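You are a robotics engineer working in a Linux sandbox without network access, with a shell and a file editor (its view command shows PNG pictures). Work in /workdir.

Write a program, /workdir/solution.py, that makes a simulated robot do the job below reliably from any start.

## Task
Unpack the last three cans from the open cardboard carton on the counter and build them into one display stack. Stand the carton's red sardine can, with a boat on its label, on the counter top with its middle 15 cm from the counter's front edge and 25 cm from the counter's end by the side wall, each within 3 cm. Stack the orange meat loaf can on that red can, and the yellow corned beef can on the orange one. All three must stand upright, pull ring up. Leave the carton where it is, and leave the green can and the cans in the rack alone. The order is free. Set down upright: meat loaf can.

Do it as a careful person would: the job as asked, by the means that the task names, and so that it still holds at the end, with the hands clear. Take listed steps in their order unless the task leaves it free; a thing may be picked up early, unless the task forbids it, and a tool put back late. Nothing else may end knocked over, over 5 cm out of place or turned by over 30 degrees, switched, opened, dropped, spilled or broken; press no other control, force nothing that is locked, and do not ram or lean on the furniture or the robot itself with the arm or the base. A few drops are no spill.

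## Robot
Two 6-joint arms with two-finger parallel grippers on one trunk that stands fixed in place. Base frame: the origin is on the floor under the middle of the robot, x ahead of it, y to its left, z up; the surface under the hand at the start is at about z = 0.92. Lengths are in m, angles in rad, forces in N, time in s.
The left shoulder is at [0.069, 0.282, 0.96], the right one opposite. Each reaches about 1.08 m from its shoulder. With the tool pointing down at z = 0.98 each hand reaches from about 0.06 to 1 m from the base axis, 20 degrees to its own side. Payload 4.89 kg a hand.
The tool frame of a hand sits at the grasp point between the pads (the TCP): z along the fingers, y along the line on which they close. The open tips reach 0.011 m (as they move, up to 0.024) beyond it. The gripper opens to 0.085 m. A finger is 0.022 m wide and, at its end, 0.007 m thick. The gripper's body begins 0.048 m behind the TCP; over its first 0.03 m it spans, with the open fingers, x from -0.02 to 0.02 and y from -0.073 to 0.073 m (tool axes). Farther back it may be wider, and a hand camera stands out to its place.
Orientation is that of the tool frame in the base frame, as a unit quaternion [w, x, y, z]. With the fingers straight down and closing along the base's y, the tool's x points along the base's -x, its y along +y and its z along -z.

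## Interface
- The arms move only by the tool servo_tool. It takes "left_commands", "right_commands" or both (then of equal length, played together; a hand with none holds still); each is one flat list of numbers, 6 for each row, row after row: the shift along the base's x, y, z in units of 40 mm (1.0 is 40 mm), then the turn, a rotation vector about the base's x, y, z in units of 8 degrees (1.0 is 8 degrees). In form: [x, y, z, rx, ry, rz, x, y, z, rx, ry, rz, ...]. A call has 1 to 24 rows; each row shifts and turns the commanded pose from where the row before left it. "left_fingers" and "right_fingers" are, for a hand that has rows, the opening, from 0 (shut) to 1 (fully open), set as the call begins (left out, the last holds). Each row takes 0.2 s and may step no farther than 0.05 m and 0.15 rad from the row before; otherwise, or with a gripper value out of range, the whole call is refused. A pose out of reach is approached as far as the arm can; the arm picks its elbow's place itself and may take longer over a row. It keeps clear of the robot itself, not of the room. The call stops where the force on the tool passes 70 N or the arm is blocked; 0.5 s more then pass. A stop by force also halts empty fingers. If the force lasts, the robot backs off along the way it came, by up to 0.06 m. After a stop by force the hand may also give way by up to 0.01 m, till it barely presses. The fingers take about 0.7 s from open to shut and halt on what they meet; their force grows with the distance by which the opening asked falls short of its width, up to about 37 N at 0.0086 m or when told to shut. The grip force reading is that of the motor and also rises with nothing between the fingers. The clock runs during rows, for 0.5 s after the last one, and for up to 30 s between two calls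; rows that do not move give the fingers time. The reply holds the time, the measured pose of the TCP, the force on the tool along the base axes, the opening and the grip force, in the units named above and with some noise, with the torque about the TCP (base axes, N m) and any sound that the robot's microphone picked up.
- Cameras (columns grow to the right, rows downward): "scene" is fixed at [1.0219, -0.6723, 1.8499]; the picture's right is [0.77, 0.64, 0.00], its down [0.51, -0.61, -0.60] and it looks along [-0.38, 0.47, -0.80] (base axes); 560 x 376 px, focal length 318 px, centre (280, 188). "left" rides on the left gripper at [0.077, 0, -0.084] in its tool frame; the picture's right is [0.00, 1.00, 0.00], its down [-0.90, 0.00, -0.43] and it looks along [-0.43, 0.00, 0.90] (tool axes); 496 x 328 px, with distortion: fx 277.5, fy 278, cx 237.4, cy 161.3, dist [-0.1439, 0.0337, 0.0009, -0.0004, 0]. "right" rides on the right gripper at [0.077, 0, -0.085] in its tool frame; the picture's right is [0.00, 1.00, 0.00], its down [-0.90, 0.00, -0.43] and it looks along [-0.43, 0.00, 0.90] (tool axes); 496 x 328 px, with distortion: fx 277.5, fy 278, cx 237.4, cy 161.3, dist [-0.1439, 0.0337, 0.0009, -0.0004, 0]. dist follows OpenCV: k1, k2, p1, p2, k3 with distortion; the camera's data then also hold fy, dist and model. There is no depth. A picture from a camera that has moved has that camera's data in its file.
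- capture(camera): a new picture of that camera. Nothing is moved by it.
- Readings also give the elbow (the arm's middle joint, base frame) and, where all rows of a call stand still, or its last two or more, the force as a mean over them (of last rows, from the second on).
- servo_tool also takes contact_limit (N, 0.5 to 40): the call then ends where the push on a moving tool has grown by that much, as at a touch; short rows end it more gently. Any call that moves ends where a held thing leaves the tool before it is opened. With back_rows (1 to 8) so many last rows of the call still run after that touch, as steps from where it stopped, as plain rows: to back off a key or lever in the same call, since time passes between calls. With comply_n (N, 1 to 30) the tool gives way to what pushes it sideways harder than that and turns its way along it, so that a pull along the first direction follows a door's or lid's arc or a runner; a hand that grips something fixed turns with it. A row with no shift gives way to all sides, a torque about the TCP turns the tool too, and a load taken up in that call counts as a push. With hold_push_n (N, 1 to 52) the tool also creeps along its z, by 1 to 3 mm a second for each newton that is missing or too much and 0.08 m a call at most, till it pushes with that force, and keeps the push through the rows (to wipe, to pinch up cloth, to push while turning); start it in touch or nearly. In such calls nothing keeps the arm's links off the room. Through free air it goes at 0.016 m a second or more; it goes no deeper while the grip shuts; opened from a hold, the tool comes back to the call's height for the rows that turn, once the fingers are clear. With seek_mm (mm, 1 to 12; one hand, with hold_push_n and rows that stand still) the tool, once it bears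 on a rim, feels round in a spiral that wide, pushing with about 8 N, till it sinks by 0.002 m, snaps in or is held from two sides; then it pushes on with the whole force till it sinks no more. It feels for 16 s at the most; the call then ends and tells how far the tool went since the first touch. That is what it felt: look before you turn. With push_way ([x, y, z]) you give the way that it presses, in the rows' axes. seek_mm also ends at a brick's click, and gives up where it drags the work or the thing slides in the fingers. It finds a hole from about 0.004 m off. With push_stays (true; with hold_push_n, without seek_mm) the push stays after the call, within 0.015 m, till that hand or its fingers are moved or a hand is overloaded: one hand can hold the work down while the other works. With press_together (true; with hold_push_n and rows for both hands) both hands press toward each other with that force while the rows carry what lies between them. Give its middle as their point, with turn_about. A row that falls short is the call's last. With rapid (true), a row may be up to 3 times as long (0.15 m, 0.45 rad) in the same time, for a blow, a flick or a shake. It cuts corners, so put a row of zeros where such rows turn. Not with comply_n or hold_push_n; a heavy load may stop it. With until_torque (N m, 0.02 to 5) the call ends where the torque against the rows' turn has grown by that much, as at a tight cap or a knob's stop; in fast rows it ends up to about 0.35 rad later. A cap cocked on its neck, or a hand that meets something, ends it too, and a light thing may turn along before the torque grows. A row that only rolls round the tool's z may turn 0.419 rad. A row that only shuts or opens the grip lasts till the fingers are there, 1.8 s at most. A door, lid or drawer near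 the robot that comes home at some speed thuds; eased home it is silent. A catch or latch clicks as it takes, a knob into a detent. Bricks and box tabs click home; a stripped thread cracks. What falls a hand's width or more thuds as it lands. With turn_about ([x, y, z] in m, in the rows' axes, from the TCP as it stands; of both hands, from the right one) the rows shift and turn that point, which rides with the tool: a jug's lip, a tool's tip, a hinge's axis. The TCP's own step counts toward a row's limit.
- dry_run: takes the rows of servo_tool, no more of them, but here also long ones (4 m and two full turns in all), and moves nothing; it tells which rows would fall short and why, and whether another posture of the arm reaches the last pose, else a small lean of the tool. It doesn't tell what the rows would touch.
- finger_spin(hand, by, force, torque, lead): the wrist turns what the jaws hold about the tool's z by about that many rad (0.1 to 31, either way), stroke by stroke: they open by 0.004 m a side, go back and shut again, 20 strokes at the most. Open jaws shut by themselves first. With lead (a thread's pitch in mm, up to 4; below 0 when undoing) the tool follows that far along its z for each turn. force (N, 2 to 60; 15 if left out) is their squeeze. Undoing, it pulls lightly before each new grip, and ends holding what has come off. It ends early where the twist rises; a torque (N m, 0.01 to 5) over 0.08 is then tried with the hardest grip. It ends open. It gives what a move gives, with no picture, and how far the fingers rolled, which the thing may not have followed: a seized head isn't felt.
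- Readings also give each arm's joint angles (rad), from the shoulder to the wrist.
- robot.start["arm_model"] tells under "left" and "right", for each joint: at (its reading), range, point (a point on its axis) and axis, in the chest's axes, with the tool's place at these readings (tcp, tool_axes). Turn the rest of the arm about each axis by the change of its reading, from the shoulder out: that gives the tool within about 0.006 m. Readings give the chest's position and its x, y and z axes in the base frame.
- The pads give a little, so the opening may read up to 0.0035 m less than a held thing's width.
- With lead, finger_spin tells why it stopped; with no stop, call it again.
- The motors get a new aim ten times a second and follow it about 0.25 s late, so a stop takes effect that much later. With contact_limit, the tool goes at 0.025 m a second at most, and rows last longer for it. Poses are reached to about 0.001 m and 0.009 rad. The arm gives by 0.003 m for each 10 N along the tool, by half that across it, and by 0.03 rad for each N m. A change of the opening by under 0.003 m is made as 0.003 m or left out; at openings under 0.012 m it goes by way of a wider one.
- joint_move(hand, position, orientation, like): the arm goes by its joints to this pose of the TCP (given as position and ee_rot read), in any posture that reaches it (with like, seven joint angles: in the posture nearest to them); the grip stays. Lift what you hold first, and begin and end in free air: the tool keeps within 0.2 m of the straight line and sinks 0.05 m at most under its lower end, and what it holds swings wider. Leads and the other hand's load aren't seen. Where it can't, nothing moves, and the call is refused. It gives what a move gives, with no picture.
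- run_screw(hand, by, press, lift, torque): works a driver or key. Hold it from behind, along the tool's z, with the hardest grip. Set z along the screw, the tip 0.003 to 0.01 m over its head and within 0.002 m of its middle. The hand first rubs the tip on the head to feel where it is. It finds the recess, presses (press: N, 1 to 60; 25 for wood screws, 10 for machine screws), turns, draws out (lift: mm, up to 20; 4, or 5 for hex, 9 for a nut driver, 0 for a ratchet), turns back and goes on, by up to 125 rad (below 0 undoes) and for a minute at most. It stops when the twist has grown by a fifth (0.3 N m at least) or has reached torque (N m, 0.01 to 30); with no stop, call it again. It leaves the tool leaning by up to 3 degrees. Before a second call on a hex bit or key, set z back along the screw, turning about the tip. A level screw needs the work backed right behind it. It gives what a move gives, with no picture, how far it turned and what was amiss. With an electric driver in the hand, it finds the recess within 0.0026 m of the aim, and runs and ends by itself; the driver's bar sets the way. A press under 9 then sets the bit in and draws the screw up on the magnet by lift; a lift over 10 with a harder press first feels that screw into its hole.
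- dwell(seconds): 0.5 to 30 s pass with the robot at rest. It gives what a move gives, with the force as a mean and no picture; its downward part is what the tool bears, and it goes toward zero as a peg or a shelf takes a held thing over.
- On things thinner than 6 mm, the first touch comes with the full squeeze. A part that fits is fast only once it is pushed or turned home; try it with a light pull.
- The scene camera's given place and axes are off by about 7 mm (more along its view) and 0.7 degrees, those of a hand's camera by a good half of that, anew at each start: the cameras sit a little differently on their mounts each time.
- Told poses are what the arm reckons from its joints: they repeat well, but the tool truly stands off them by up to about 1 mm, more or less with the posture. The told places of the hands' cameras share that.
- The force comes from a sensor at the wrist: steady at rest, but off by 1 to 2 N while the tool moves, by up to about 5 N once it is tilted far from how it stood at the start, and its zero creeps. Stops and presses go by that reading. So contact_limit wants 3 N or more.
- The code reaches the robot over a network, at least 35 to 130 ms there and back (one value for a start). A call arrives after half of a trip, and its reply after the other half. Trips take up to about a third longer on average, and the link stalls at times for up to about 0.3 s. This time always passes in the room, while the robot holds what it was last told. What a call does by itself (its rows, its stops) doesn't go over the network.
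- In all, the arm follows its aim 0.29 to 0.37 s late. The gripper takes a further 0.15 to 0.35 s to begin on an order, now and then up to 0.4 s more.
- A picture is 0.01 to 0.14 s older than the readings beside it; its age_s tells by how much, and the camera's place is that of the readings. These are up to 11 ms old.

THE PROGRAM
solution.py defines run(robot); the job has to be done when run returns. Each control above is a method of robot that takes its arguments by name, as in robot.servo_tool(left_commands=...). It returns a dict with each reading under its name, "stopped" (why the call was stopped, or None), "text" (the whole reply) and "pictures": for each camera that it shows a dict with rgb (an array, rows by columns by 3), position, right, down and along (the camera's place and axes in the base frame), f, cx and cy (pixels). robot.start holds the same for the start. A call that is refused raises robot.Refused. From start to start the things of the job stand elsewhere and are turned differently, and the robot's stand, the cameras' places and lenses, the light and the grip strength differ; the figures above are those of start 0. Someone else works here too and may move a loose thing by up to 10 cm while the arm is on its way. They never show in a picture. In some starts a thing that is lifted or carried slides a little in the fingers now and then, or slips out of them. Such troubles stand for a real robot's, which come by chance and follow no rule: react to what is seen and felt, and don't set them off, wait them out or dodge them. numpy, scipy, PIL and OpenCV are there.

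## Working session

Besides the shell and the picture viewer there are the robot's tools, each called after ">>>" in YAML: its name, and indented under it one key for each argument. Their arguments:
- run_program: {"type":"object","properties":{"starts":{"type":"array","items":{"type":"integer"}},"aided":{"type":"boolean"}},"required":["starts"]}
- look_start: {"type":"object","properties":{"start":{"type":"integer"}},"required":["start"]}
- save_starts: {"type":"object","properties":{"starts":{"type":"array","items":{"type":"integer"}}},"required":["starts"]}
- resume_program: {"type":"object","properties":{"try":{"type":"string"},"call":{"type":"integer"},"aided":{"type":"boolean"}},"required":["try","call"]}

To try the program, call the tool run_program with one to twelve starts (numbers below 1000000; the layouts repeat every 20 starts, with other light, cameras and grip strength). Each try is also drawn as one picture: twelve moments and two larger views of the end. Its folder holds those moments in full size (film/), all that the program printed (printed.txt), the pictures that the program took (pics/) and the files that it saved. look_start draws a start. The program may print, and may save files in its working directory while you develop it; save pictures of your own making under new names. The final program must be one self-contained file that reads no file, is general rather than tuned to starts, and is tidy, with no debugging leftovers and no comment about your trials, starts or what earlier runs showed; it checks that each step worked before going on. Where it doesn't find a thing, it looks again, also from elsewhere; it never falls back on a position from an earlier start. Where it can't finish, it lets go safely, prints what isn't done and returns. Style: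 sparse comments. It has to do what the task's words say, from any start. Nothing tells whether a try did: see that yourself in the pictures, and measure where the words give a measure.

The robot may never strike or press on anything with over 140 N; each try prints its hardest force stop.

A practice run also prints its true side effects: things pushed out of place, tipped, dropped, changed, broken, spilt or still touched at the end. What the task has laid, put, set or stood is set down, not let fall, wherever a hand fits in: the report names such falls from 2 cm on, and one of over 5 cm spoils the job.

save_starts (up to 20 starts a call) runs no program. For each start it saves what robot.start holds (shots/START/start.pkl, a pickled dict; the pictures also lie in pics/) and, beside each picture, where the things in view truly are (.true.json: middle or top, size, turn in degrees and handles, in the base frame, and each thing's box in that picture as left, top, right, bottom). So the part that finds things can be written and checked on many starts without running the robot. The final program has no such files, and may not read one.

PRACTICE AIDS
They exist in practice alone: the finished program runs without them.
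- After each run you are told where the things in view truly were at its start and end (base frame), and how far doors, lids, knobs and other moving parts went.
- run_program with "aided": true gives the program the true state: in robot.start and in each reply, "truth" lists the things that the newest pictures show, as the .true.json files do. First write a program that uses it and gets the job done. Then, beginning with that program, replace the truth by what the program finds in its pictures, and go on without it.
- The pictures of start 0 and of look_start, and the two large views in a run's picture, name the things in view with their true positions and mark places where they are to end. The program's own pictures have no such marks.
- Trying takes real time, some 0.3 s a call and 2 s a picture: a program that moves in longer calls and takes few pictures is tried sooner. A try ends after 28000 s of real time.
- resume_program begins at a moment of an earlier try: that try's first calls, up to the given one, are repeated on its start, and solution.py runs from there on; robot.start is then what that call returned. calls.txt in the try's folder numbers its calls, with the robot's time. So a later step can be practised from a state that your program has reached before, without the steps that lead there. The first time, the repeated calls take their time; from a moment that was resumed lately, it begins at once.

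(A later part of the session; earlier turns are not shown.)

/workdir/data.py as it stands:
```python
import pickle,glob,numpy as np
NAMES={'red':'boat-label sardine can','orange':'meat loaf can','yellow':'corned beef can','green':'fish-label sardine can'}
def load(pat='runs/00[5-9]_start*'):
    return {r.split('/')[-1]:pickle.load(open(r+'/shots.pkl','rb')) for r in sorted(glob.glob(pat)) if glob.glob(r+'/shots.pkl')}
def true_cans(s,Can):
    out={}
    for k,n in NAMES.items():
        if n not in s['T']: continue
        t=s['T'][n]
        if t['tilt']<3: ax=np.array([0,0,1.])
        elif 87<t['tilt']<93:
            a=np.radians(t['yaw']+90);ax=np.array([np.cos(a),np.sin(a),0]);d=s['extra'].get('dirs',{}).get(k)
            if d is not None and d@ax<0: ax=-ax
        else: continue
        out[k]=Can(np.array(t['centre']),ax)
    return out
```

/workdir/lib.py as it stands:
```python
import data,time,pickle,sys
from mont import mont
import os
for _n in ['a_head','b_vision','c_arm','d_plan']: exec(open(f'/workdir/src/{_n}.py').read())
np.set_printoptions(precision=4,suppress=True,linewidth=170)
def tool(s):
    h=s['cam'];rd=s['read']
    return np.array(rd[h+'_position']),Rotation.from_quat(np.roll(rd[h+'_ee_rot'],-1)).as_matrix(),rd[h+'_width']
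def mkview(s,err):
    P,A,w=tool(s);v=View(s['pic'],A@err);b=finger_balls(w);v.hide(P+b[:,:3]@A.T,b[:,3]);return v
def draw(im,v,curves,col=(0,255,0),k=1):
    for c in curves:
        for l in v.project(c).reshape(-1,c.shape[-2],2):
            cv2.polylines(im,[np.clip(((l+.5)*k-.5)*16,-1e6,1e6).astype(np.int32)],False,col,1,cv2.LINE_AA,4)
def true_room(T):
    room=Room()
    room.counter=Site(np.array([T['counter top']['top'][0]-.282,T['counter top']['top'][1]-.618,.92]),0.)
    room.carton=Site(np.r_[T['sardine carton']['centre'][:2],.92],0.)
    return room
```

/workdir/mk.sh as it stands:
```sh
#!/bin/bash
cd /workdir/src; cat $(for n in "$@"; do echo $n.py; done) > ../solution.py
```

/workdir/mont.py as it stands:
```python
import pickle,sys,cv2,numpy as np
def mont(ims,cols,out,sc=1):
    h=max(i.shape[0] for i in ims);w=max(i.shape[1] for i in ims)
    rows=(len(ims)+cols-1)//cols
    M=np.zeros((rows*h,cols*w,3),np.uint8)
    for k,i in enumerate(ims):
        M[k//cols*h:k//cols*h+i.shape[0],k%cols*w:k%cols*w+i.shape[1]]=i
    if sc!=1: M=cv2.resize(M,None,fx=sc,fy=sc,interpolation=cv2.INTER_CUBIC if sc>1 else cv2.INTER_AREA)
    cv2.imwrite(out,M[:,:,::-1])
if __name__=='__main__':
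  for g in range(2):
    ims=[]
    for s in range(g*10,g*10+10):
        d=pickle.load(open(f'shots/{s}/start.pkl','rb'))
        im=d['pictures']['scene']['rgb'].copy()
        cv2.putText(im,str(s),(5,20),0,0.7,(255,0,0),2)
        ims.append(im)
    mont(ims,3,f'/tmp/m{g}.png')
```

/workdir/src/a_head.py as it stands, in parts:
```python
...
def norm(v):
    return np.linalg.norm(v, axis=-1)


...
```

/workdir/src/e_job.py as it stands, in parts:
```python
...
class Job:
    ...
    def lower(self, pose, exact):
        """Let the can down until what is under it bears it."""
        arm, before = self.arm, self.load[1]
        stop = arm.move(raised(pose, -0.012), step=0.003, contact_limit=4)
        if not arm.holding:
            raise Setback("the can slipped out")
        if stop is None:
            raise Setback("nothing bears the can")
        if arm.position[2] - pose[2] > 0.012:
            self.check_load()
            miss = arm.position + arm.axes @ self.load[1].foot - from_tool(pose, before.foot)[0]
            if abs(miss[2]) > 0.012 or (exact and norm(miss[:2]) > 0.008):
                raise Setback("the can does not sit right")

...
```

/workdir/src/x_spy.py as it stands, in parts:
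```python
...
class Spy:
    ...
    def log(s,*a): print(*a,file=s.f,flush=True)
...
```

```bash
cd /workdir && cut -c1-190 runs/010_start1/log.txt | sed 's/ r\[.*//' | head -100
```

```text
   l 2.6 7 [0.38  0.439 1.25 ] F [-0.1, 0.1, 0.4] w 0.0851  
   r 5.6 11 [ 0.38 -0.44  1.25] F [0.1, 0.0, 0.0] w 0.0851  
   shot 0 find_site/find_sites
# find_sites 0.9s 
   l 8.5 9 [0.617 0.254 1.213] F [-0.1, 0.1, -0.1] w 0.0851  
   shot 1 look_at/survey
   l 11.4 6 [0.618 0.076 1.213] F [-0.2, 0.3, -0.3] w 0.0851  
   shot 2 look_at/survey
# survey 2.0s y[0.648 0.241 0.968][0. 0. 1.] o[0.588 0.165 0.968][0. 0. 1.]
# plan 0.4s ('left', array([ 0.648,  0.09 ,  0.996,  2.094, -0.436]), 0.0)
   l 16.9 16 [0.649 0.09  1.066] F [-1.3, 0.3, 0.3] w 0.0851  
   shot 3 pick/g
# confirm 0.0s (array([0.6499, 0.0918, 0.9678]), array([0., 0., 1.]), np.float64(0.85), np.float32(0.6403081))
   l 18.6 1 [0.649 0.09  1.066] F [-0.9, 0.1, 0.1] w 0.0666  
   l 22.6 16 [0.651 0.091 0.996] F [-1.0, -0.2, 0.4] w 0.0666  
   l 24.8 1 [0.651 0.091 0.996] F [-0.7, -0.3, 0.4] w 0.0538  
   l 26.7 6 [0.65  0.091 1.136] F [-0.6, -0.1, -1.5] w 0.0538  
   shot 4 check_load/g
# check_load 0.1s (array([-0.013,  0.   ,  0.027]), np.float64(-25.0))
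# pick 0.3s y[0.648 0.241 0.968][0. 0. 1.] o[0.588 0.165 0.968][0. 0. 1.] g[ 0.769 -0.165  0.964][0. 0. 1.]
   l 30.4 14 [ 0.538 -0.219  1.136] F [-1.1, 0.2, -1.8] w 0.0538  
   l 32.2 5 [ 0.538 -0.219  1.035] F [-1.2, 0.0, -1.7] w 0.0538  
   shot 5 check_load/g
# check_load 0.1s (array([-0.013,  0.   ,  0.027]), np.float64(-25.0))
   l 33.5 2 [ 0.538 -0.219  1.035] F [-1.1, 0.0, -1.5] w 0.0538  
   l 37.7 19 [ 0.538 -0.219  0.992] F [-0.3, -0.9, 1.0] w 0.0538 stopped in row 18 (left hand): the force on the to 
   l 39.3 1 [ 0.538 -0.219  0.992] F [-0.7, -0.1, 0.5] w 0.0749  
   l 41.1 5 [ 0.538 -0.219  1.062] F [-1.1, -0.3, 0.1] w 0.0749  
   l 42.4 1 [ 0.538 -0.219  1.062] F [-0.6, -0.3, -0.2] w 0.0851  
   shot 6 place/g
# confirm 0.0s (array([ 0.5379, -0.2179,  0.9638]), array([0., 0., 1.]), np.float64(0.68), np.float32(0.64376986))
# place 0.3s y[0.648 0.241 0.968][0. 0. 1.] o[0.588 0.165 0.968][0. 0. 1.] g[ 0.769 -0.165  0.964][0. 0. 1.]
# plan 1.3s ('left', array([ 0.588,  0.165,  0.991,  0.873, -0.262]), 0.0)
   l 47.1 12 [0.588 0.165 1.061] F [-0.7, -0.4, 0.2] w 0.0851  
   shot 7 pick/g
# confirm 0.0s (array([0.5894, 0.1668, 0.9678]), array([0., 0., 1.]), np.float64(0.82), np.float32(0.7295581))
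   l 48.8 1 [0.588 0.165 1.061] F [-0.9, -0.3, 0.1] w 0.0666  
   l 52.7 16 [0.59  0.167 0.991] F [-0.4, 0.0, 0.3] w 0.0666  
   l 54.7 1 [0.59  0.167 0.991] F [-0.7, -0.4, 0.3] w 0.0531  
   l 56.7 6 [0.59  0.167 1.13 ] F [-0.5, 0.1, -2.5] w 0.0531  
   shot 8 check_load/g
# check_load 0.1s (array([-0.007,  0.   ,  0.025]), np.float64(-15.0))
# pick 0.3s y[0.648 0.241 0.968][0. 0. 1.] g[ 0.769 -0.165  0.964][0. 0. 1.]
   l 60.4 14 [ 0.538 -0.163  1.131] F [-0.7, 0.2, -1.5] w 0.0531  
   l 61.6 2 [ 0.538 -0.163  1.118] F [-0.4, -0.1, -2.0] w 0.0531  
   shot 9 check_load/g
# check_load 0.1s (array([-0.008,  0.   ,  0.03 ]), np.float64(-15.0))
# confirm 0.0s (array([ 0.5379, -0.2196,  0.9638]), array([0., 0., 1.]), np.float64(0.72), np.float32(0.6522927))
   l 63.4 4 [ 0.538 -0.22   1.123] F [-0.6, 0.2, -2.1] w 0.0531  
   l 68.0 19 [ 0.538 -0.22   1.074] F [-0.7, 0.5, 0.2] w 0.0531 stopped in row 19 (left hand): the force on the to 
   l 69.4 1 [ 0.538 -0.22   1.074] F [-1.0, -0.2, 0.0] w 0.0742  
   l 71.1 5 [ 0.538 -0.22   1.144] F [-0.8, -0.1, 0.0] w 0.0742  
   l 72.6 1 [ 0.538 -0.22   1.145] F [-1.3, -0.3, -0.1] w 0.0851  
   shot 10 place/g
# confirm 0.0s (array([ 0.539 , -0.2203,  1.0512]), array([-0., -0.,  1.]), np.float64(0.65), np.float32(0.71748))
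# place 0.4s y[0.648 0.241 0.968][0. 0. 1.] g[ 0.769 -0.165  0.964][0. 0. 1.]
# plan 0.3s ('left', array([ 0.648,  0.241,  0.991, -2.269, -0.436]), 0.0)
   l 78.6 24 [0.625 0.143 1.078] F [1.4, 0.7, -0.2] w 0.0851  
   l 80.8 7 [0.649 0.242 1.061] F [1.5, 0.7, 0.4] w 0.0851  
   shot 11 pick/g
# confirm 0.0s (array([0.6502, 0.2426, 0.9678]), array([0., 0., 1.]), np.float64(0.8), np.float32(0.7088499))
   l 82.3 1 [0.65  0.242 1.061] F [1.6, 1.0, 0.2] w 0.0666  
   l 86.2 16 [0.651 0.245 0.99 ] F [1.3, 0.9, 0.4] w 0.0666  
   l 88.4 1 [0.651 0.245 0.99 ] F [1.5, 1.1, 0.9] w 0.0531  
   l 90.4 6 [0.651 0.244 1.13 ] F [1.7, 0.7, -1.5] w 0.0531  
   shot 12 check_load/g
# check_load 0.1s (array([-0.013, -0.   ,  0.027]), np.float64(-25.0))
# pick 0.3s g[ 0.769 -0.165  0.964][0. 0. 1.]
   l 96.2 24 [ 0.559 -0.066  1.19 ] F [-1.1, 0.0, -2.3] w 0.0531  
   l 98.6 8 [ 0.531 -0.165  1.208] F [-1.0, -0.1, -1.5] w 0.0531  
   l 99.7 2 [ 0.531 -0.165  1.208] F [-1.0, 0.0, -1.7] w 0.0531  
   shot 13 check_load/g
# check_load 0.1s (array([-0.013, -0.   ,  0.027]), np.float64(-25.0))
# confirm 0.0s (array([ 0.5401, -0.2211,  1.0512]), array([-0., -0.,  1.]), np.float64(0.71), np.float32(0.76926696))
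   l 101.5 4 [ 0.541 -0.22   1.208] F [-1.8, 0.2, -1.8] w 0.0531  
   l 106.0 19 [ 0.541 -0.22   1.161] F [-0.8, -0.4, 0.8] w 0.0531 stopped in row 19 (left hand): the force on the to 
   l 107.3 1 [ 0.541 -0.22   1.161] F [-1.0, 0.1, 0.7] w 0.0742  
   l 109.0 5 [ 0.541 -0.22   1.232] F [-1.1, -0.4, -0.1] w 0.0742  
   l 110.4 1 [ 0.541 -0.22   1.232] F [-1.0, -0.1, -0.2] w 0.0851  
   shot 14 place/g
# confirm 0.0s (array([ 0.5414, -0.2183,  1.1388]), array([-0.,  0.,  1.]), np.float64(0.7), np.float32(0.73508114))
# place 0.3s g[ 0.769 -0.165  0.964][0. 0. 1.]
   l 116.2 24 [ 0.498 -0.073  1.25 ] F [-0.3, 0.3, -0.1] w 0.0851  
   l 118.3 7 [ 0.538 -0.095  1.249] F [-1.0, 0.2, 0.1] w 0.0851  
   shot 15 look_at/survey
   l 122.1 12 [ 0.42  -0.186  1.25 ] F [0.0, 0.2, 0.1] w 0.0851  
   shot 16 look_at/survey
# survey 1.6s g[ 0.764 -0.164  0.964][0. 0. 1.]
   l 127.2 17 [0.382 0.439 1.25 ] F [-0.1, -0.1, -0.4] w 0.0851  
```

```bash
cd /workdir && sed -i 's/arm.move(raised(pose, -0.012), step=0.003/arm.move(raised(pose, -0.022), step=0.003/' src/e_job.py && ./mk.sh a_head b_vision c_arm d_plan e_job x_spy
```

```text
(no output)
```

>>> run_program:
  starts: [9,10,33,56,111,112]
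  aided: true

```text
start 9: the program ran to its end; ended at 428 s after 205 calls; force stops 0; side effects: none; picture: runs/011_start9/film.png
truly, at the start (base frame, m): boat-label sardine can middle [0.71, 0.125, 0.968], turned -90.0 degrees; counter top top [0.72, 0.2, 0.92], turned -90.0 degrees; meat loaf can middle [0.65, 0.2, 0.968], turned -90.0 degrees; corned beef can middle [0.71, 0.275, 0.968], turned -90.0 degrees; sardine carton front flap middle [0.568, 0.2, 0.983], turned to 248.0 degrees (shut 0.0, open 252.0); sardine carton right flap middle [0.68, 0.029, 1.017], turned to 186.0 degrees (shut 0.0, open 194.0); sardine carton left flap middle [0.68, 0.37, 1.017], turned to 186.0 degrees (shut 0.0, open 194.0); sardine carton middle [0.68, 0.2, 0.97], turned -90.0 degrees
truly, at the end (base frame, m): boat-label sardine can middle [0.589, -0.171, 0.964], turned -110.0 degrees; counter top top [0.72, 0.2, 0.92], turned -90.0 degrees; meat loaf can middle [0.591, -0.173, 1.051], turned -50.0 degrees; corned beef can middle [0.591, -0.174, 1.139], turned -153.0 degrees; sardine carton left flap middle [0.68, 0.37, 1.017], turned to 186.0 degrees (shut 0.0, open 194.0); sardine carton front flap middle [0.568, 0.2, 0.983], turned to 248.0 degrees (shut 0.0, open 252.0)
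truly, parts that move: sardine carton front flap turns from 0 (shut) to 252 (open) degrees: 248 at the start, 248 to 248 on the way, 248 at the end; sardine carton right flap turns from 0 (shut) to 194 (open) degrees: 186 at the start, 186 to 186 on the way, 186 at the end; sardine carton left flap turns from 0 (shut) to 194 (open) degrees: 186 at the start, 186 to 186 on the way, 186 at the end; sardine carton back flap turns from 0 (shut) to 196 (open) degrees: 192.1 at the start, 192.1 to 192.1 on the way, 192.1 at the end; card drawer slides from 0 (shut) to 280 (open) mm: 0 at the start, 0 to 0 on the way, 0 at the end; cloth drawer slides from 0 (shut) to 280 (open) mm: 0 at the start, 0 to 0 on the way, 0 at the end
Setback: stopped in row 9 (left hand): the held thing left the tool; the commanded pose is now the measured one.
Setback: stopped in row 4 (right hand): the held thing left the tool; the commanded pose is now the measured one.
Setback: stopped in row 4 (right hand): the held thing left the tool; the commanded pose is now the measured one.
Setback: the stack is not as it should be.
The three cans are stacked.
t 427.7 shots 64

start 10: the program ran to its end; ended at 595 s after 299 calls; force stops 0; side effects: top carton left was changed; top carton right was changed; picture: runs/011_start10/film.png
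truly, at the start (base frame, m): boat-label sardine can middle [0.65, 0.043, 0.968], turned -90.0 degrees; counter top top [0.67, 0.1, 0.92], turned -90.0 degrees; meat loaf can middle [0.59, 0.118, 0.968], turned -90.0 degrees; corned beef can middle [0.65, 0.193, 0.968], turned -90.0 degrees; sardine carton left flap middle [0.62, 0.289, 1.017], turned to 186.0 degrees (shut 0.0, open 194.0); sardine carton front flap middle [0.508, 0.118, 0.983], turned to 248.0 degrees (shut 0.0, open 252.0); sardine carton middle [0.62, 0.118, 0.97], turned -90.0 degrees; sardine carton back flap middle [0.76, 0.118, 1.016], turned to 192.1 degrees (shut 0.0, open 196.0); card drawer middle [0.548, 0.382, 0.848], slid to 0.0 (shut 0.0, open 0.28); sardine carton right flap middle [0.62, -0.053, 1.017], turned to 186.0 degrees (shut 0.0, open 194.0)
truly, at the end (base frame, m): boat-label sardine can middle [0.535, -0.272, 0.964], turned 48.0 degrees; counter top top [0.67, 0.1, 0.92], turned -90.0 degrees; meat loaf can middle [0.589, 0.115, 0.968], turned -90.0 degrees; corned beef can middle [0.649, 0.191, 0.968], turned -90.0 degrees; sardine carton left flap middle [0.619, 0.269, 1.059], turned to 129.0 degrees (shut 0.0, open 194.0); sardine carton front flap middle [0.508, 0.115, 0.983], turned to 248.1 degrees (shut 0.0, open 252.0)
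truly, parts that move: sardine carton left flap turns from 0 (shut) to 194 (open) degrees: 186 at the start, 128.9 to 186 on the way, 129 at the end; sardine carton front flap turns from 0 (shut) to 252 (open) degrees: 248 at the start, 248 to 248.1 on the way, 248.1 at the end; sardine carton back flap turns from 0 (shut) to 196 (open) degrees: 192.1 at the start, 192.1 to 192.4 on the way, 192.4 at the end; card drawer slides from 0 (shut) to 280 (open) mm: 0 at the start, 0 to 0 on the way, 0 at the end; sardine carton right flap turns from 0 (shut) to 194 (open) degrees: 186 at the start, -0 to 186 on the way, -0 at the end; cloth drawer slides from 0 (shut) to 280 (open) mm: 0 at the start, 0 to 0 on the way, 0 at the end
Setback: stopped in row 6 (left hand): the held thing left the tool; the commanded pose is now the measured one.
Setback: stopped in row 12 (left hand): the held thing left the tool; the commanded pose is now the measured one.
Setback: stopped in row 24 (left hand): the held thing left the tool; the commanded pose is now the measured one.
Setback: stopped in row 7 (left hand): the force on the tool changed by as much as was asked; the commanded pose now lies on the row's line, as far along as the tool got.
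Setback: stopped in row 14 (left hand): the force on the tool changed by as much as was asked; the commanded pose now lies on the row's line, as far along as the tool got.
Setback: stopped in row 7 (left hand): the force on the tool changed by as much as was asked; the commanded pose now lies on the row's line, as far along as the tool got.
Setback: stopped in row 8 (left hand): the force on the tool changed by as much as was asked; the commanded pose now lies on the row's line, as far along as the tool got.
Setback: stopped in row 7 (left hand): the force on the tool changed by as much as was asked; the commanded pose now lies on the row's line, as far along as the tool got.
Setback: stopped in row 7 (left hand): the force on the tool changed by as much as was asked; the commanded pose now lies on the row's line, as far along as the tool got.
Setback: stopped in row 7 (left hand): the force on the tool changed by as much as was asked; the commanded pose now lies on the row's line, as far along as the tool got.
Setback: stopped in row 7 (left hand): the force on the tool changed by as much as was asked; the commanded pose now lies on the row's line, as far along as the tool got.
Setback: stopped in row 7 (left hand): the force on the tool changed by as much as was asked; the commanded pose now lies on the row's line, as far along as the tool got.
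Not done: the orange can is not in the stack, the yellow can is not in the stack
t 595.4 shots 98

start 33: the program ran to its end; ended at 815 s after 372 calls; force stops 0; side effects: none; picture: runs/011_start33/film.png
truly, at the start (base frame, m): boat-label sardine can middle [0.7, 0.037, 0.968], turned -90.0 degrees; counter top top [0.72, 0.1, 0.92], turned -90.0 degrees; meat loaf can middle [0.64, 0.112, 0.968], turned -90.0 degrees; corned beef can middle [0.7, 0.187, 0.968], turned -90.0 degrees; sardine carton front flap middle [0.558, 0.112, 0.983], turned to 248.0 degrees (shut 0.0, open 252.0); sardine carton right flap middle [0.67, -0.059, 1.017], turned to 186.0 degrees (shut 0.0, open 194.0); sardine carton left flap middle [0.67, 0.283, 1.017], turned to 186.0 degrees (shut 0.0, open 194.0); sardine carton middle [0.67, 0.112, 0.97], turned -90.0 degrees; cloth drawer middle [0.598, -0.191, 0.848], slid to 0.0 (shut 0.0, open 0.28)
truly, at the end (base frame, m): boat-label sardine can middle [0.598, -0.267, 0.964], turned -100.0 degrees; counter top top [0.72, 0.1, 0.92], turned -90.0 degrees; meat loaf can middle [0.598, -0.287, 1.05], turned -47.0 degrees; corned beef can middle [0.619, -0.422, 0.964], turned -83.0 degrees; sardine carton left flap middle [0.67, 0.283, 1.017], turned to 186.0 degrees (shut 0.0, open 194.0)
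truly, parts that move: sardine carton front flap turns from 0 (shut) to 252 (open) degrees: 248 at the start, 248 to 248 on the way, 248 at the end; sardine carton right flap turns from 0 (shut) to 194 (open) degrees: 186 at the start, 186 to 186 on the way, 186 at the end; sardine carton left flap turns from 0 (shut) to 194 (open) degrees: 186 at the start, 186 to 186 on the way, 186 at the end; cloth drawer slides from 0 (shut) to 280 (open) mm: 0 at the start, 0 to 0 on the way, 0 at the end; sardine carton back flap turns from 0 (shut) to 196 (open) degrees: 192.1 at the start, 192.1 to 192.1 on the way, 192.1 at the end; card drawer slides from 0 (shut) to 280 (open) mm: 0 at the start, 0 to 0 on the way, 0 at the end
Setback: stopped in row 12 (left hand): the held thing left the tool; the commanded pose is now the measured one.
Setback: stopped in row 2 (right hand): the held thing left the tool; the commanded pose is now the measured one.
Setback: the stack is not as it should be.
Setback: the orange can was not found.
Setback: stopped in row 4 (right hand): the held thing left the tool; the commanded pose is now the measured one.
Setback: the orange can was not found.
Setback: the orange can was not found.
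Setback: the arm fell short.
Setback: the orange can was not found.
Setback: the orange can was not found.
Setback: the arm fell short.
Setback: a can is not where it should be.
Not done: the red can is not in the stack, the orange can is not in the stack, the yellow can is not in the stack
t 815.4 shots 144

start 56: the program ran to its end; ended at 334 s after 161 calls; force stops 0; side effects: none; picture: runs/011_start56/film.png
truly, at the start (base frame, m): boat-label sardine can middle [0.7, 0.098, 0.968], turned -90.0 degrees; counter top top [0.72, 0.15, 0.92], turned -90.0 degrees; meat loaf can middle [0.64, 0.173, 0.968], turned -90.0 degrees; corned beef can middle [0.7, 0.248, 0.968], turned -90.0 degrees; sardine carton front flap middle [0.558, 0.173, 0.983], turned to 248.0 degrees (shut 0.0, open 252.0); sardine carton left flap middle [0.67, 0.343, 1.017], turned to 186.0 degrees (shut 0.0, open 194.0); sardine carton middle [0.67, 0.173, 0.97], turned -90.0 degrees; sardine carton right flap middle [0.67, 0.002, 1.017], turned to 186.0 degrees (shut 0.0, open 194.0); sardine carton back flap middle [0.81, 0.173, 1.016], turned to 192.1 degrees (shut 0.0, open 196.0); card drawer middle [0.598, 0.432, 0.848], slid to 0.0 (shut 0.0, open 0.28)
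truly, at the end (base frame, m): boat-label sardine can middle [0.589, -0.215, 0.964], turned -110.0 degrees; meat loaf can middle [0.588, -0.216, 1.051], turned -40.0 degrees; corned beef can middle [0.586, -0.217, 1.139], turned -116.0 degrees; sardine carton left flap middle [0.699, 0.383, 1.017], turned to 186.0 degrees (shut 0.0, open 194.0); sardine carton front flap middle [0.588, 0.213, 0.983], turned to 248.7 degrees (shut 0.0, open 252.0)
truly, parts that move: sardine carton front flap turns from 0 (shut) to 252 (open) degrees: 248 at the start, 248 to 248.7 on the way, 248.7 at the end; sardine carton left flap turns from 0 (shut) to 194 (open) degrees: 186 at the start, 186 to 186 on the way, 186 at the end; sardine carton right flap turns from 0 (shut) to 194 (open) degrees: 186 at the start, 186 to 186.1 on the way, 186.1 at the end; sardine carton back flap turns from 0 (shut) to 196 (open) degrees: 192.1 at the start, 192.1 to 192.1 on the way, 192.1 at the end; card drawer slides from 0 (shut) to 280 (open) mm: 0 at the start, 0 to 0 on the way, 0 at the end; cloth drawer slides from 0 (shut) to 280 (open) mm: 0 at the start, 0 to 0 on the way, 0 at the end
Setback: stopped in row 5 (left hand): the held thing left the tool; the commanded pose is now the measured one.
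Setback: stopped in row 4 (left hand): the held thing left the tool; the commanded pose is now the measured one.
Setback: stopped in row 4 (left hand): the held thing left the tool; the commanded pose is now the measured one.
Setback: stopped in row 4 (left hand): the held thing left the tool; the commanded pose is now the measured one.
Setback: stopped in row 22 (left hand): the held thing left the tool; the commanded pose is now the measured one.
The three cans are stacked.
t 333.7 shots 44

start 111: the program ran to its end; ended at 216 s after 107 calls; force stops 0; side effects: none; picture: runs/011_start111/film.png
truly, at the start (base frame, m): boat-label sardine can middle [0.65, 0.096, 0.968], turned -90.0 degrees; meat loaf can middle [0.59, 0.171, 0.968], turned -90.0 degrees; corned beef can middle [0.65, 0.246, 0.968], turned -90.0 degrees; sardine carton left flap middle [0.62, 0.341, 1.017], turned to 186.0 degrees (shut 0.0, open 194.0); sardine carton front flap middle [0.508, 0.171, 0.983], turned to 248.0 degrees (shut 0.0, open 252.0); sardine carton middle [0.62, 0.171, 0.97], turned -90.0 degrees; sardine carton right flap middle [0.62, 0.0, 1.017], turned to 186.0 degrees (shut 0.0, open 194.0); sardine carton back flap middle [0.76, 0.171, 1.016], turned to 192.1 degrees (shut 0.0, open 196.0); card drawer middle [0.548, 0.432, 0.848], slid to 0.0 (shut 0.0, open 0.28)
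truly, at the end (base frame, m): boat-label sardine can middle [0.538, -0.218, 0.964], turned -106.0 degrees; meat loaf can middle [0.54, -0.22, 1.051], turned -10.0 degrees; corned beef can middle [0.541, -0.218, 1.139], turned -153.0 degrees; sardine carton left flap middle [0.62, 0.341, 1.017], turned to 186.1 degrees (shut 0.0, open 194.0); sardine carton front flap middle [0.509, 0.171, 0.983], turned to 248.0 degrees (shut 0.0, open 252.0)
truly, parts that move: sardine carton left flap turns from 0 (shut) to 194 (open) degrees: 186 at the start, 186 to 186.1 on the way, 186.1 at the end; sardine carton front flap turns from 0 (shut) to 252 (open) degrees: 248 at the start, 248 to 248 on the way, 248 at the end; sardine carton right flap turns from 0 (shut) to 194 (open) degrees: 186 at the start, 186 to 186.1 on the way, 186.1 at the end; sardine carton back flap turns from 0 (shut) to 196 (open) degrees: 192.1 at the start, 192.1 to 192.2 on the way, 192.2 at the end; card drawer slides from 0 (shut) to 280 (open) mm: 0 at the start, 0 to 0 on the way, 0 at the end; cloth drawer slides from 0 (shut) to 280 (open) mm: 0 at the start, 0 to 0 on the way, 0 at the end
Setback: stopped in row 6 (left hand): the held thing left the tool; the commanded pose is now the measured one.
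Setback: stopped in row 5 (left hand): the held thing left the tool; the commanded pose is now the measured one.
Setback: stopped in row 5 (left hand): the held thing left the tool; the commanded pose is now the measured one.
The three cans are stacked.
t 215.9 shots 28

start 112: the program ran to its end; ended at 123 s after 61 calls; force stops 0; side effects: none; picture: runs/011_start112/film.png
truly, at the start (base frame, m): boat-label sardine can middle [0.7, 0.098, 0.968], turned -90.0 degrees; counter top top [0.72, 0.15, 0.92], turned -90.0 degrees; meat loaf can middle [0.64, 0.173, 0.968], turned -90.0 degrees; corned beef can middle [0.7, 0.248, 0.968], turned -90.0 degrees; sardine carton front flap middle [0.558, 0.173, 0.983], turned to 248.0 degrees (shut 0.0, open 252.0); sardine carton right flap middle [0.67, 0.002, 1.017], turned to 186.0 degrees (shut 0.0, open 194.0)
truly, at the end (base frame, m): boat-label sardine can middle [0.59, -0.221, 0.964], turned -110.0 degrees; counter top top [0.72, 0.15, 0.92], turned -90.0 degrees; meat loaf can middle [0.592, -0.222, 1.051], turned -41.0 degrees; corned beef can middle [0.591, -0.22, 1.139], turned 134.0 degrees; sardine carton left flap middle [0.67, 0.343, 1.017], turned to 186.0 degrees (shut 0.0, open 194.0); sardine carton front flap middle [0.559, 0.173, 0.983], turned to 248.0 degrees (shut 0.0, open 252.0)
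truly, parts that move: sardine carton front flap turns from 0 (shut) to 252 (open) degrees: 248 at the start, 248 to 248 on the way, 248 at the end; sardine carton right flap turns from 0 (shut) to 194 (open) degrees: 186 at the start, 186 to 186 on the way, 186 at the end; sardine carton left flap turns from 0 (shut) to 194 (open) degrees: 186 at the start, 186 to 186 on the way, 186 at the end; sardine carton back flap turns from 0 (shut) to 196 (open) degrees: 192.1 at the start, 192.1 to 192.1 on the way, 192.1 at the end; card drawer slides from 0 (shut) to 280 (open) mm: 0 at the start, 0 to 0 on the way, 0 at the end; cloth drawer slides from 0 (shut) to 280 (open) mm: 0 at the start, 0 to 0 on the way, 0 at the end
The three cans are stacked.
t 122.5 shots 16
```

```bash
cd /workdir && cat > lg.py <<'E'
import sys,re
f=sys.argv[1];a=float(sys.argv[2]) if len(sys.argv)>2 else 0;b=float(sys.argv[3]) if len(sys.argv)>3 else 1e9;full=len(sys.argv)>4
import glob
t=0;last={};shot=0
for l in open(sorted(glob.glob(f'runs/*{f}/log.txt'))[-1]):
    l=l.rstrip();l=re.sub(r'np.float\d+|array|[()]','',l);l=re.sub(r'\b0\.(\d)',r'.\1',l);l=re.sub(r'(\.\d{3})\d+',r'\1',l);l=re.sub(r'\s+',' ',l).replace('[ ','[').replace(' ]',']').replace(', ',',').replace(' ,',',')
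    l=re.sub(r'\[-?0\. -?0\. 1\.\]','^',l)
    if l.startswith(' shot'):
        shot=l.split()[1];continue
    if l[0]==' ':
        t=float(l.split()[1]);T={m[0]:m[1] for m in re.findall(r' ([roy])(\[[^\]]*\]/\d+)',l)}
        ch=' '.join(k+v for k,v in T.items() if last.get(k)!=v);last=T
        head=re.sub(r' [roy]\[[^\]]*\]/\d+','',l)
        if a<=t<=b and (full or 'stopped' in l or 'thud' in l): print(re.sub(r'stopped in row (\d+) \w+ hand: the (\w+).*?( thud|$)',r'STOP\1 \2\3',head),ch)
    elif a<=t<=b:
        if l.startswith('!'):
            if 'stopped' not in l: print(l[:90])
        elif full or l.split()[1] in('survey','plan','find_ring'): print(re.sub(r' g\[.*?\^','',l),'s'+str(shot), ('TRUE '+' '.join(k+v for k,v in last.items())) if 'survey' in l or 'ring' in l else '')
E
python3 lg.py 011_start10 0 330
```

```text
# survey 2.1s y[.649 .192 .968]^ r[.648 .041 .968]^ o[.588 .116 .968]^ g[.767 -.214 .964][-0. -0. -1.] s1 TRUE r[.65,.043,.968]/0 o[.59,.118,.968]/0 y[.65,.193,.968]/0
# plan .4s 'left',[.648,.041,.996,2.094,-.524],.0 s1 
 l 22.7 6 [.653 .04 1.136] F [1.0,1.5,-.9] w .042 STOP6 held thud r[.647,.03,.968]/0
# survey 2.2s y[.649 .192 .968]^ o[.588 .116 .968]^ s4 TRUE r[.647,.03,.968]/0 o[.59,.118,.968]/0 y[.65,.193,.968]/0
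# plan .2s 'left',[.646,.028,1.001,1.92,-.262],.0 s4 
 l 53.5 14 [.552 -.228 1.147] F [.5,.9,.0] w .008 STOP12 held thud r[.549,-.103,.947]/90
# survey 1.8s y[.649 .192 .968]^ o[.588 .116 .968]^ g[.768 -.214 .964][-0. -0. -1.] r[.534 -.106 .947][-.1 1. 0.] s8 TRUE r[.535,-.104,.947]/90 o[.59,.118,.968]/0 y[.65,.193,.968]/0
# find_ring .3s y[.649 .192 .968]^ o[.588 .116 .968]^ g[.768 -.214 .964][-0. -0. -1.] r[.538 -.106 .947][-.1 1. 0.] s10 TRUE r[.535,-.104,.947]/90 o[.59,.118,.968]/0 y[.65,.193,.968]/0
# plan .6s None s10 
# plan .8s None s10 
# plan 1.1s 'left',[.54,-.136,.957,-1.485,-.087],1.570 s10 
 l 106.6 24 [.571 .448 1.082] F [.1,.0,.1] w .039 STOP24 held thud r[.574,.347,.958]/105
# survey 7.6s y[.649 .192 .968]^ o[.588 .117 .968]^ r[.564 .34 .947][-.1 1. 0.] s21 TRUE r[.567,.345,.947]/90 o[.59,.118,.968]/0 y[.65,.193,.968]/0
# find_ring .2s y[.649 .192 .968]^ o[.588 .117 .968]^ r[.567 .346 .947][-.1 1. 0.] s23 TRUE r[.567,.345,.947]/90 o[.59,.118,.968]/0 y[.65,.193,.968]/0
# plan .4s 'left',[.563,.379,.951,-1.471,.785],.0 s23 
 l 192.8 22 [.532 -.271 .997] F [.6,1.7,.6] w .053 STOP17 force r[.535,-.272,.964]/0
# plan 1.2s 'left',[.588,.117,.991,-2.967,-.436],.0 s27 
 l 205.0 16 [.592 .118 1.044] F [-1.7,.8,2.6] w .066 STOP7 force thud 
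# survey 2.5s y[.648 .192 .968]^ o[.588 .117 .968]^ r[.534 -.268 .964]^ s31 TRUE r[.535,-.272,.964]/0 o[.59,.118,.968]/0 y[.65,.193,.968]/0
# plan 1.3s 'left',[.588,.117,.991,-1.047,-.349],.0 s31 
 l 234.1 16 [.591 .12 1.007] F [-.9,-.5,1.8] w .066 STOP14 force o[.59,.116,.968]/0 y[.649,.191,.968]/0
# survey 7.7s y[.648 .19 .968]^ o[.587 .114 .968]^ r[.534 -.273 .964]^ s41 TRUE r[.535,-.272,.964]/0 o[.589,.115,.968]/0 y[.649,.191,.968]/0
# plan 1.2s 'left',[.587,.114,.991,0.,-.436],.0 s41 
 l 289.9 16 [.588 .113 1.044] F [-.4,-.1,2.8] w .066 STOP7 force 
# survey 3.4s y[.647 .19 .968]^ o[.587 .114 .968]^ r[.533 -.271 .964]^ s46 TRUE r[.535,-.272,.964]/0 o[.589,.115,.968]/0 y[.649,.191,.968]/0
# plan 1.2s 'left',[.587,.114,.996,-.524,-.436],.0 s46 
 l 318.3 16 [.589 .115 1.044] F [.0,-.2,2.9] w .066 STOP8 force 
```

```bash
cd /workdir && cat > sv.py <<'E'
import sys,glob,pickle,cv2
from mont import mont
S=pickle.load(open(sorted(glob.glob(f'runs/*{sys.argv[1]}/shots.pkl'))[-1],'rb'));ims=[]
for i in map(int,sys.argv[2].split(',')):
    im=S[i]['pic']['rgb'].copy();cv2.putText(im,f"{i} {S[i]['cam'][0]} {S[i]['tag']}",(5,18),0,.6,(255,0,0),2);ims.append(im)
mont(ims,min(4,len(ims)),'/tmp/a.png',float(sys.argv[3]) if len(sys.argv)>3 else .75)
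E
python3 sv.py 011_start10 8,11,12,13,21,24,25,28; python3 lg.py 011_start10 88 107 f | cut -c1-150
```

```text
 l 91.5 21 [.54 -.136 1.028] F [.1,-.2,.2] w .085 
# confirm .0s [.535,-.102,.947],[-.05,1.,0.],.42,None s11 
 l 92.9 1 [.54 -.136 1.027] F [.1,-.4,.5] w .066 
 l 96.8 16 [.538 -.133 .957] F [-.1,-.3,.8] w .066 
 l 98.9 1 [.538 -.133 .957] F [.2,-.3,.7] w .053 r[.536,-.104,.947]/90
 l 100.5 4 [.538 -.133 1.038] F [-.1,.0,-1.6] w .053 r[.536,-.103,1.027]/90
# check_load .1s [.029,0.,.018],-95.0 s12 
# pick .4s y[.649 .192 .968]^ o[.588 .116 .968]^ g[.768 -.214 .964][-0. -0. -1.] s12 
 l 106.6 24 [.571 .448 1.082] F [.1,.0,.1] w .039 STOP24 held thud r[.574,.347,.958]/105
```

View /tmp/a.png

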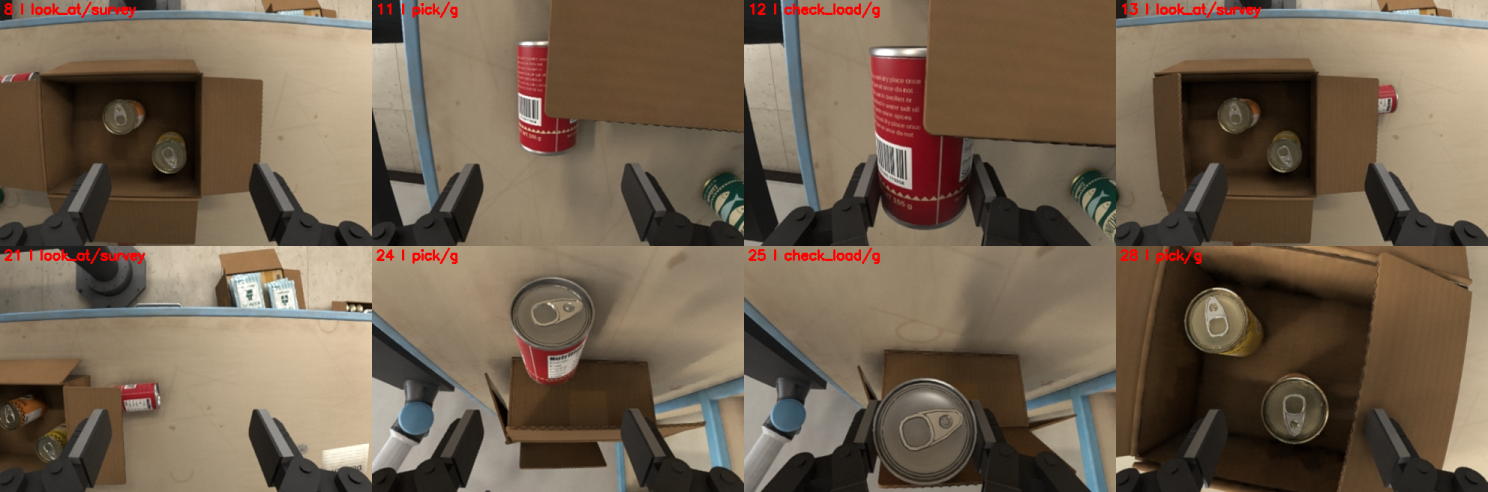

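```bash
cd /workdir && for s in 9 56 111; do echo "== $s"; python3 lg.py 011_start$s | grep -v 'plan' | cut -c1-200 | sed 's/ g\[[^]]*\]\[[^]]*\]//'; done
```

```text
== 9
# survey 2.1s y[.713 .276 .968]^ r[.712 .124 .968]^ o[.651 .2 .968]^ s1 TRUE r[.71,.125,.968]/0 o[.65,.2,.968]/0 y[.71,.275,.968]/0
 l 34.5 22 [.588 -.168 .987] F [.0,1.6,.3] w .053 STOP17 force r[.589,-.171,.964]/0
 l 64.1 22 [.59 -.172 1.074] F [-.3,1.4,-1.7] w .053 STOP17 force o[.59,-.174,1.051]/0
 l 94.6 10 [.552 -.098 1.208] F [-.6,2.1,-.8] w .0 STOP9 held thud,thud y[.769,-.051,.947]/90
# survey 1.9s r[.59 -.172 .964]^ o[.591 -.173 1.051]^ y[.772 -.043 .947][1. .1 0.] s13 TRUE r[.589,-.171,.964]/0 o[.591,-.173,1.051]/0 y[.77,-.051,.947]/90
# find_ring .1s r[.59 -.172 .964]^ o[.591 -.173 1.051]^ y[.774 -.051 .947][-1. -.1 -0.] s14 TRUE r[.589,-.171,.964]/0 o[.591,-.173,1.051]/0 y[.77,-.051,.947]/90
 r 130.5 4 [.797 -.049 1.036] F [-.9,.2,-1.0] w .040 STOP4 held y[.796,-.044,.947]/90
# survey 2.6s r[.587 -.177 .964]^ o[.589 -.178 1.051]^ y[.797 -.046 .947][1. .1 0.] s18 TRUE r[.589,-.171,.964]/0 o[.591,-.173,1.051]/0 y[.796,-.044,.947]/90
# find_ring .1s r[.587 -.177 .964]^ o[.589 -.178 1.051]^ y[.799 -.043 .947][-1. -.1 -0.] s19 TRUE r[.589,-.171,.964]/0 o[.591,-.173,1.051]/0 y[.796,-.044,.947]/90
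 r 177.4 4 [.814 -.042 1.032] F [-1.1,-.7,-1.2] w .038 STOP4 held y[.796,-.046,.947]/90
# survey 2.5s r[.587 -.176 .964]^ o[.589 -.174 1.051]^ y[.796 -.047 .947][1. .1 0.] s23 TRUE r[.589,-.171,.964]/0 o[.591,-.173,1.051]/0 y[.796,-.046,.947]/90
# find_ring .1s r[.587 -.176 .964]^ o[.589 -.174 1.051]^ y[.799 -.046 .947][-1. -.1 -0.] s24 TRUE r[.589,-.171,.964]/0 o[.591,-.173,1.051]/0 y[.796,-.046,.947]/90
 r 234.4 22 [.678 -.318 .951] F [-1.2,.0,-1.6] w .052 STOP16 force y[.677,-.318,.947]/91
# find_ring .2s r[.587 -.176 .964]^ o[.589 -.174 1.051]^ y[.678 -.318 .947][-1. -0. 0.] s30 TRUE r[.589,-.171,.964]/0 o[.591,-.173,1.051]/0 y[.677,-.318,.947]/90
 r 272.7 22 [.679 -.316 .969] F [-.1,-.2,-1.2] w .053 STOP16 force y[.676,-.319,.965]/3
 r 300.7 22 [.591 -.174 1.169] F [-1.4,.5,-1.7] w .053 STOP16 force y[.591,-.174,1.139]/0
# survey 12.8s r[.588 -.172 .964][-0. -0. -1.] y[.591 -.174 1.139]^ s52 TRUE r[.589,-.171,.964]/0 o[.591,-.173,1.051]/0 y[.591,-.174,1.139]/0
# survey 4.1s r[.59 -.171 .964]^ y[.591 -.173 1.139]^ o[.595 -.173 1.051]^ s57 TRUE r[.589,-.171,.964]/0 o[.591,-.173,1.051]/0 y[.591,-.174,1.139]/0
# survey 5.2s r[.591 -.171 .964]^ y[.591 -.173 1.139]^ o[.593 -.176 1.051]^ s63 TRUE r[.589,-.171,.964]/0 o[.591,-.173,1.051]/0 y[.591,-.174,1.139]/0
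== 56
# survey 2.2s r[.698 .097 .968]^ o[.639 .173 .968]^ y[.701 .249 .968]^ s2 TRUE r[.7,.098,.968]/0 o[.64,.173,.968]/0 y[.7,.248,.968]/0
 l 34.7 22 [.589 -.216 .988] F [-1.2,-.7,-.3] w .053 STOP17 force r[.589,-.215,.964]/0
 l 63.4 22 [.588 -.217 1.074] F [-.6,-.8,-2.9] w .053 STOP16 force o[.588,-.216,1.051]/0
 l 93.5 9 [.559 -.081 1.23] F [-.4,-.5,-.7] w .0 STOP5 held thud y[.57,.029,.947]/90
# survey 1.8s r[.586 -.219 .964]^ o[.585 -.217 1.051]^ y[.568 .03 .947][.2 1. 0.] s14 TRUE r[.589,-.215,.964]/0 o[.588,-.216,1.051]/0 y[.57,.029,.947]/90
# find_ring .2s r[.586 -.219 .964]^ o[.585 -.217 1.051]^ y[.57 .03 .947][.2 1. 0.] s16 TRUE r[.589,-.215,.964]/0 o[.588,-.216,1.051]/0 y[.57,.029,.947]/90
 l 129.7 4 [.563 -.005 1.035] F [.4,1.5,1.2] w .043 STOP4 held y[.56,.022,.964]/180
# survey 3.5s r[.59 -.219 .964]^ o[.588 -.215 1.051]^ y[.562 .026 .964][-0. -0. -1.] s21 TRUE r[.589,-.215,.964]/0 o[.588,-.216,1.051]/0 y[.56,.022,.964]/180
 l 171.0 4 [.561 .019 1.067] F [-1.5,1.2,.4] w .042 STOP4 held 
# survey 2.5s r[.59 -.218 .964]^ o[.588 -.215 1.051]^ y[.56 .019 .964][-0. -0. -1.] s25 TRUE r[.589,-.215,.964]/0 o[.588,-.216,1.051]/0 y[.562,.019,.964]/180
 l 208.7 4 [.563 .02 1.067] F [-1.3,1.3,1.0] w .042 STOP4 held y[.553,-.056,.952]/98
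# survey 3.6s r[.59 -.218 .964]^ o[.588 -.215 1.051]^ y[.555 -.048 .947][.1 1. 0.] s30 TRUE r[.589,-.215,.964]/0 o[.588,-.216,1.051]/0 y[.554,-.05,.947]/90
# find_ring .1s r[.59 -.218 .964]^ o[.588 -.215 1.051]^ y[.555 -.05 .947][.1 1. 0.] s31 TRUE r[.589,-.215,.964]/0 o[.588,-.216,1.051]/0 y[.554,-.05,.947]/90
 l 259.5 24 [.498 .488 1.113] F [-.4,-.4,.0] w .009 STOP22 held y[.478,.376,.964]/0
# survey 2.8s r[.59 -.218 .964]^ o[.588 -.214 1.051]^ y[.476 .379 .964]^ s36 TRUE r[.589,-.215,.964]/0 o[.588,-.216,1.051]/0 y[.478,.376,.964]/0
 l 307.7 22 [.586 -.217 1.162] F [-1.2,-.2,-.3] w .053 STOP17 force y[.586,-.218,1.139]/0
# survey 3.3s r[.59 -.218 .964]^ o[.588 -.216 1.051]^ y[.586 -.217 1.139]^ s43 TRUE r[.589,-.215,.964]/0 o[.588,-.216,1.051]/0 y[.586,-.217,1.139]/0
== 111
# survey 2.1s y[.65 .246 .968]^ o[.589 .171 .968]^ r[.65 .096 .968]^ s1 TRUE r[.65,.096,.968]/0 o[.59,.171,.968]/0 y[.65,.246,.968]/0
 l 35.0 22 [.538 -.217 .989] F [-.7,-.5,.7] w .053 STOP16 force r[.538,-.218,.964]/0
 l 54.2 6 [.59 .171 1.13] F [.4,.4,-.6] w .006 STOP6 held o[.609,.167,.968]/0
# survey 1.9s y[.65 .246 .968]^ r[.538 -.218 .964]^ o[.607 .167 .968]^ s8 TRUE r[.538,-.218,.964]/0 o[.609,.167,.968]/0 y[.65,.246,.968]/0
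 l 92.7 22 [.54 -.218 1.074] F [-.9,.5,1.0] w .053 STOP19 force o[.54,-.22,1.051]/0
 l 114.5 6 [.65 .247 1.111] F [-.5,.2,.2] w .033 STOP5 held y[.656,.241,.968]/0
# survey 2.3s r[.537 -.222 .964]^ o[.539 -.217 1.051]^ y[.656 .242 .968]^ s16 TRUE r[.538,-.218,.964]/0 o[.54,-.22,1.051]/0 y[.656,.241,.968]/0
 l 147.2 6 [.657 .241 1.104] F [-1.2,-.8,.6] w .036 STOP5 held y[.659,.242,.968]/0
# survey 2.3s r[.537 -.222 .964]^ o[.539 -.217 1.051]^ y[.659 .243 .968]^ s20 TRUE r[.538,-.218,.964]/0 o[.54,-.22,1.051]/0 y[.659,.242,.968]/0
 l 192.8 22 [.542 -.218 1.165] F [-3.7,-.9,1.8] w .053 STOP17 force y[.541,-.218,1.139]/0
# survey 2.4s r[.538 -.219 .964]^ o[.539 -.219 1.051]^ y[.542 -.218 1.139]^ s27 TRUE r[.538,-.218,.964]/0 o[.54,-.22,1.051]/0 y[.541,-.218,1.139]/0
```

```bash
cd /workdir && python3 lg.py 011_start33 0 480 | cut -c1-200 | sed 's/ g\[[^]]*\]\[[^]]*\]//'
```

```text
# survey 2.1s y[.701 .186 .968]^ r[.7 .034 .968]^ o[.64 .11 .968]^ s2 TRUE r[.7,.037,.968]/0 o[.64,.112,.968]/0 y[.7,.187,.968]/0
# plan .4s 'left',[.7,.034,.996,2.094,-.436],.0 s2 
 l 28.1 12 [.588 -.271 1.135] F [1.0,1.0,.0] w .003 STOP12 held thud r[.61,-.263,.964]/0
# survey 3.8s y[.701 .185 .968]^ o[.639 .11 .968]^ r[.61 -.26 .964]^ s8 TRUE r[.61,-.263,.964]/0 o[.64,.112,.968]/0 y[.7,.187,.968]/0
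# plan 1.4s 'right',[.61,-.26,.987,0.,0.],.0 s8 
 r 67.9 2 [.588 -.271 1.066] F [.1,.0,.5] w .042 STOP2 held thud r[.597,-.267,.964]/0
# survey 3.0s y[.701 .186 .968]^ o[.64 .11 .968]^ r[.596 -.27 .964]^ s13 TRUE r[.597,-.267,.964]/0 o[.64,.112,.968]/0 y[.7,.187,.968]/0
# plan 1.3s 'left',[.64,.11,.991,1.047,-.524],.0 s13 
 l 109.5 22 [.598 -.268 1.074] F [1.7,.8,.5] w .053 STOP18 force o[.598,-.267,1.051]/0
# plan .3s 'right',[.701,.186,.996,-2.094,-.436],.0 s17 
 r 146.5 22 [.597 -.266 1.168] F [-2.3,.6,-1.0] w .053 STOP17 force y[.597,-.266,1.139]/0
# survey 1.5s r[.595 -.269 .964]^ o[.612 -.268 1.051]^ y[.595 -.268 1.139]^ s23 TRUE r[.597,-.267,.964]/0 o[.598,-.267,1.051]/0 y[.597,-.266,1.139]/0
# survey 12.6s r[.598 -.268 .964]^ y[.597 -.268 1.139]^ s38 TRUE r[.597,-.267,.964]/0 o[.598,-.267,1.051]/0 y[.597,-.266,1.139]/0
# survey 12.2s r[.599 -.268 .964][-0. -0. -1.] y[.597 -.267 1.139]^ s53 TRUE r[.597,-.267,.964]/0 o[.598,-.267,1.051]/0 y[.597,-.266,1.139]/0
# plan 1.0s 'right',[.597,-.267,1.162,-0.,0.],.0 s53 
 r 330.0 4 [.594 -.269 1.24] F [-.1,.4,.4] w .0 STOP4 held o[.599,-.268,1.051]/0 y[.595,-.266,1.139]/0
# survey 13.0s r[.599 -.268 .964]^ y[.594 -.267 1.139]^ s69 TRUE r[.597,-.267,.964]/0 o[.599,-.268,1.051]/0 y[.595,-.266,1.139]/0
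```

```bash
cd /workdir && python3 - <<'E'
from lib import *
for r,S in data.load('runs/01[01]_start*').items():
    last=None
    for i,s in enumerate(S):
        c=s['T'].get('sardine carton front flap',{}).get('centre')
        if c and last and norm(np.array(c)-last)>.002: print(r,i,s['tag'],last,c)
        last=c
E
python3 lg.py 011_start56 66 95 f | cut -c1-150; python3 sv.py 011_start56 10,11,12,17,22,23,26,27
```

```text
011_start10 33 look_at/survey [0.508, 0.118, 0.983] [0.508, 0.115, 0.983]
011_start56 13 look_at/survey [0.559, 0.173, 0.983] [0.588, 0.213, 0.983]
 l 66.8 5 [.588 -.217 1.144] F [-.7,-.5,-1.5] w .074 
 l 68.0 1 [.588 -.217 1.144] F [-.7,-.3,-1.5] w .085 
# confirm .1s [.588,-.216,1.051],[-0.,-0.,1.],.68,.730 s10 
# place .4s y[.701 .249 .968]^ r[.588 -.217 .964]^ o[.588 -.217 1.051]^ s10 
# plan .4s 'left',[.701,.249,.991,-2.094,-.524],.0 s10 
 l 74.0 24 [.63 .154 1.143] F [1.6,.6,.7] w .085 
 l 76.7 10 [.7 .247 1.061] F [.1,1.4,.8] w .085 
# confirm .1s [.701,.247,.967],[0.,0.,1.],.8,.642 s11 
 l 78.3 1 [.7 .247 1.061] F [-.1,1.3,.7] w .066 
 l 82.2 16 [.701 .246 .991] F [-.4,1.2,1.2] w .066 
 l 84.3 1 [.701 .246 .991] F [-.6,1.5,1.4] w .053 y[.701,.247,.968]/0
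 l 86.2 6 [.701 .247 1.13] F [.0,1.2,-1.4] w .053 y[.702,.248,1.106]/0
# check_load .1s [-.013,0.,.022],-30.0 s12 
# pick .3s r[.588 -.217 .964]^ o[.588 -.217 1.051]^ s12 
 l 92.0 24 [.535 .021 1.238] F [-.1,.1,-2.6] w .053 y[.538,.024,1.212]/13
 l 93.5 9 [.559 -.081 1.23] F [-.4,-.5,-.7] w .0 STOP5 held thud y[.57,.029,.947]/90
 l 95.0 1 [.559 -.081 1.23] F [-.7,-.5,-1.1] w .065 
```

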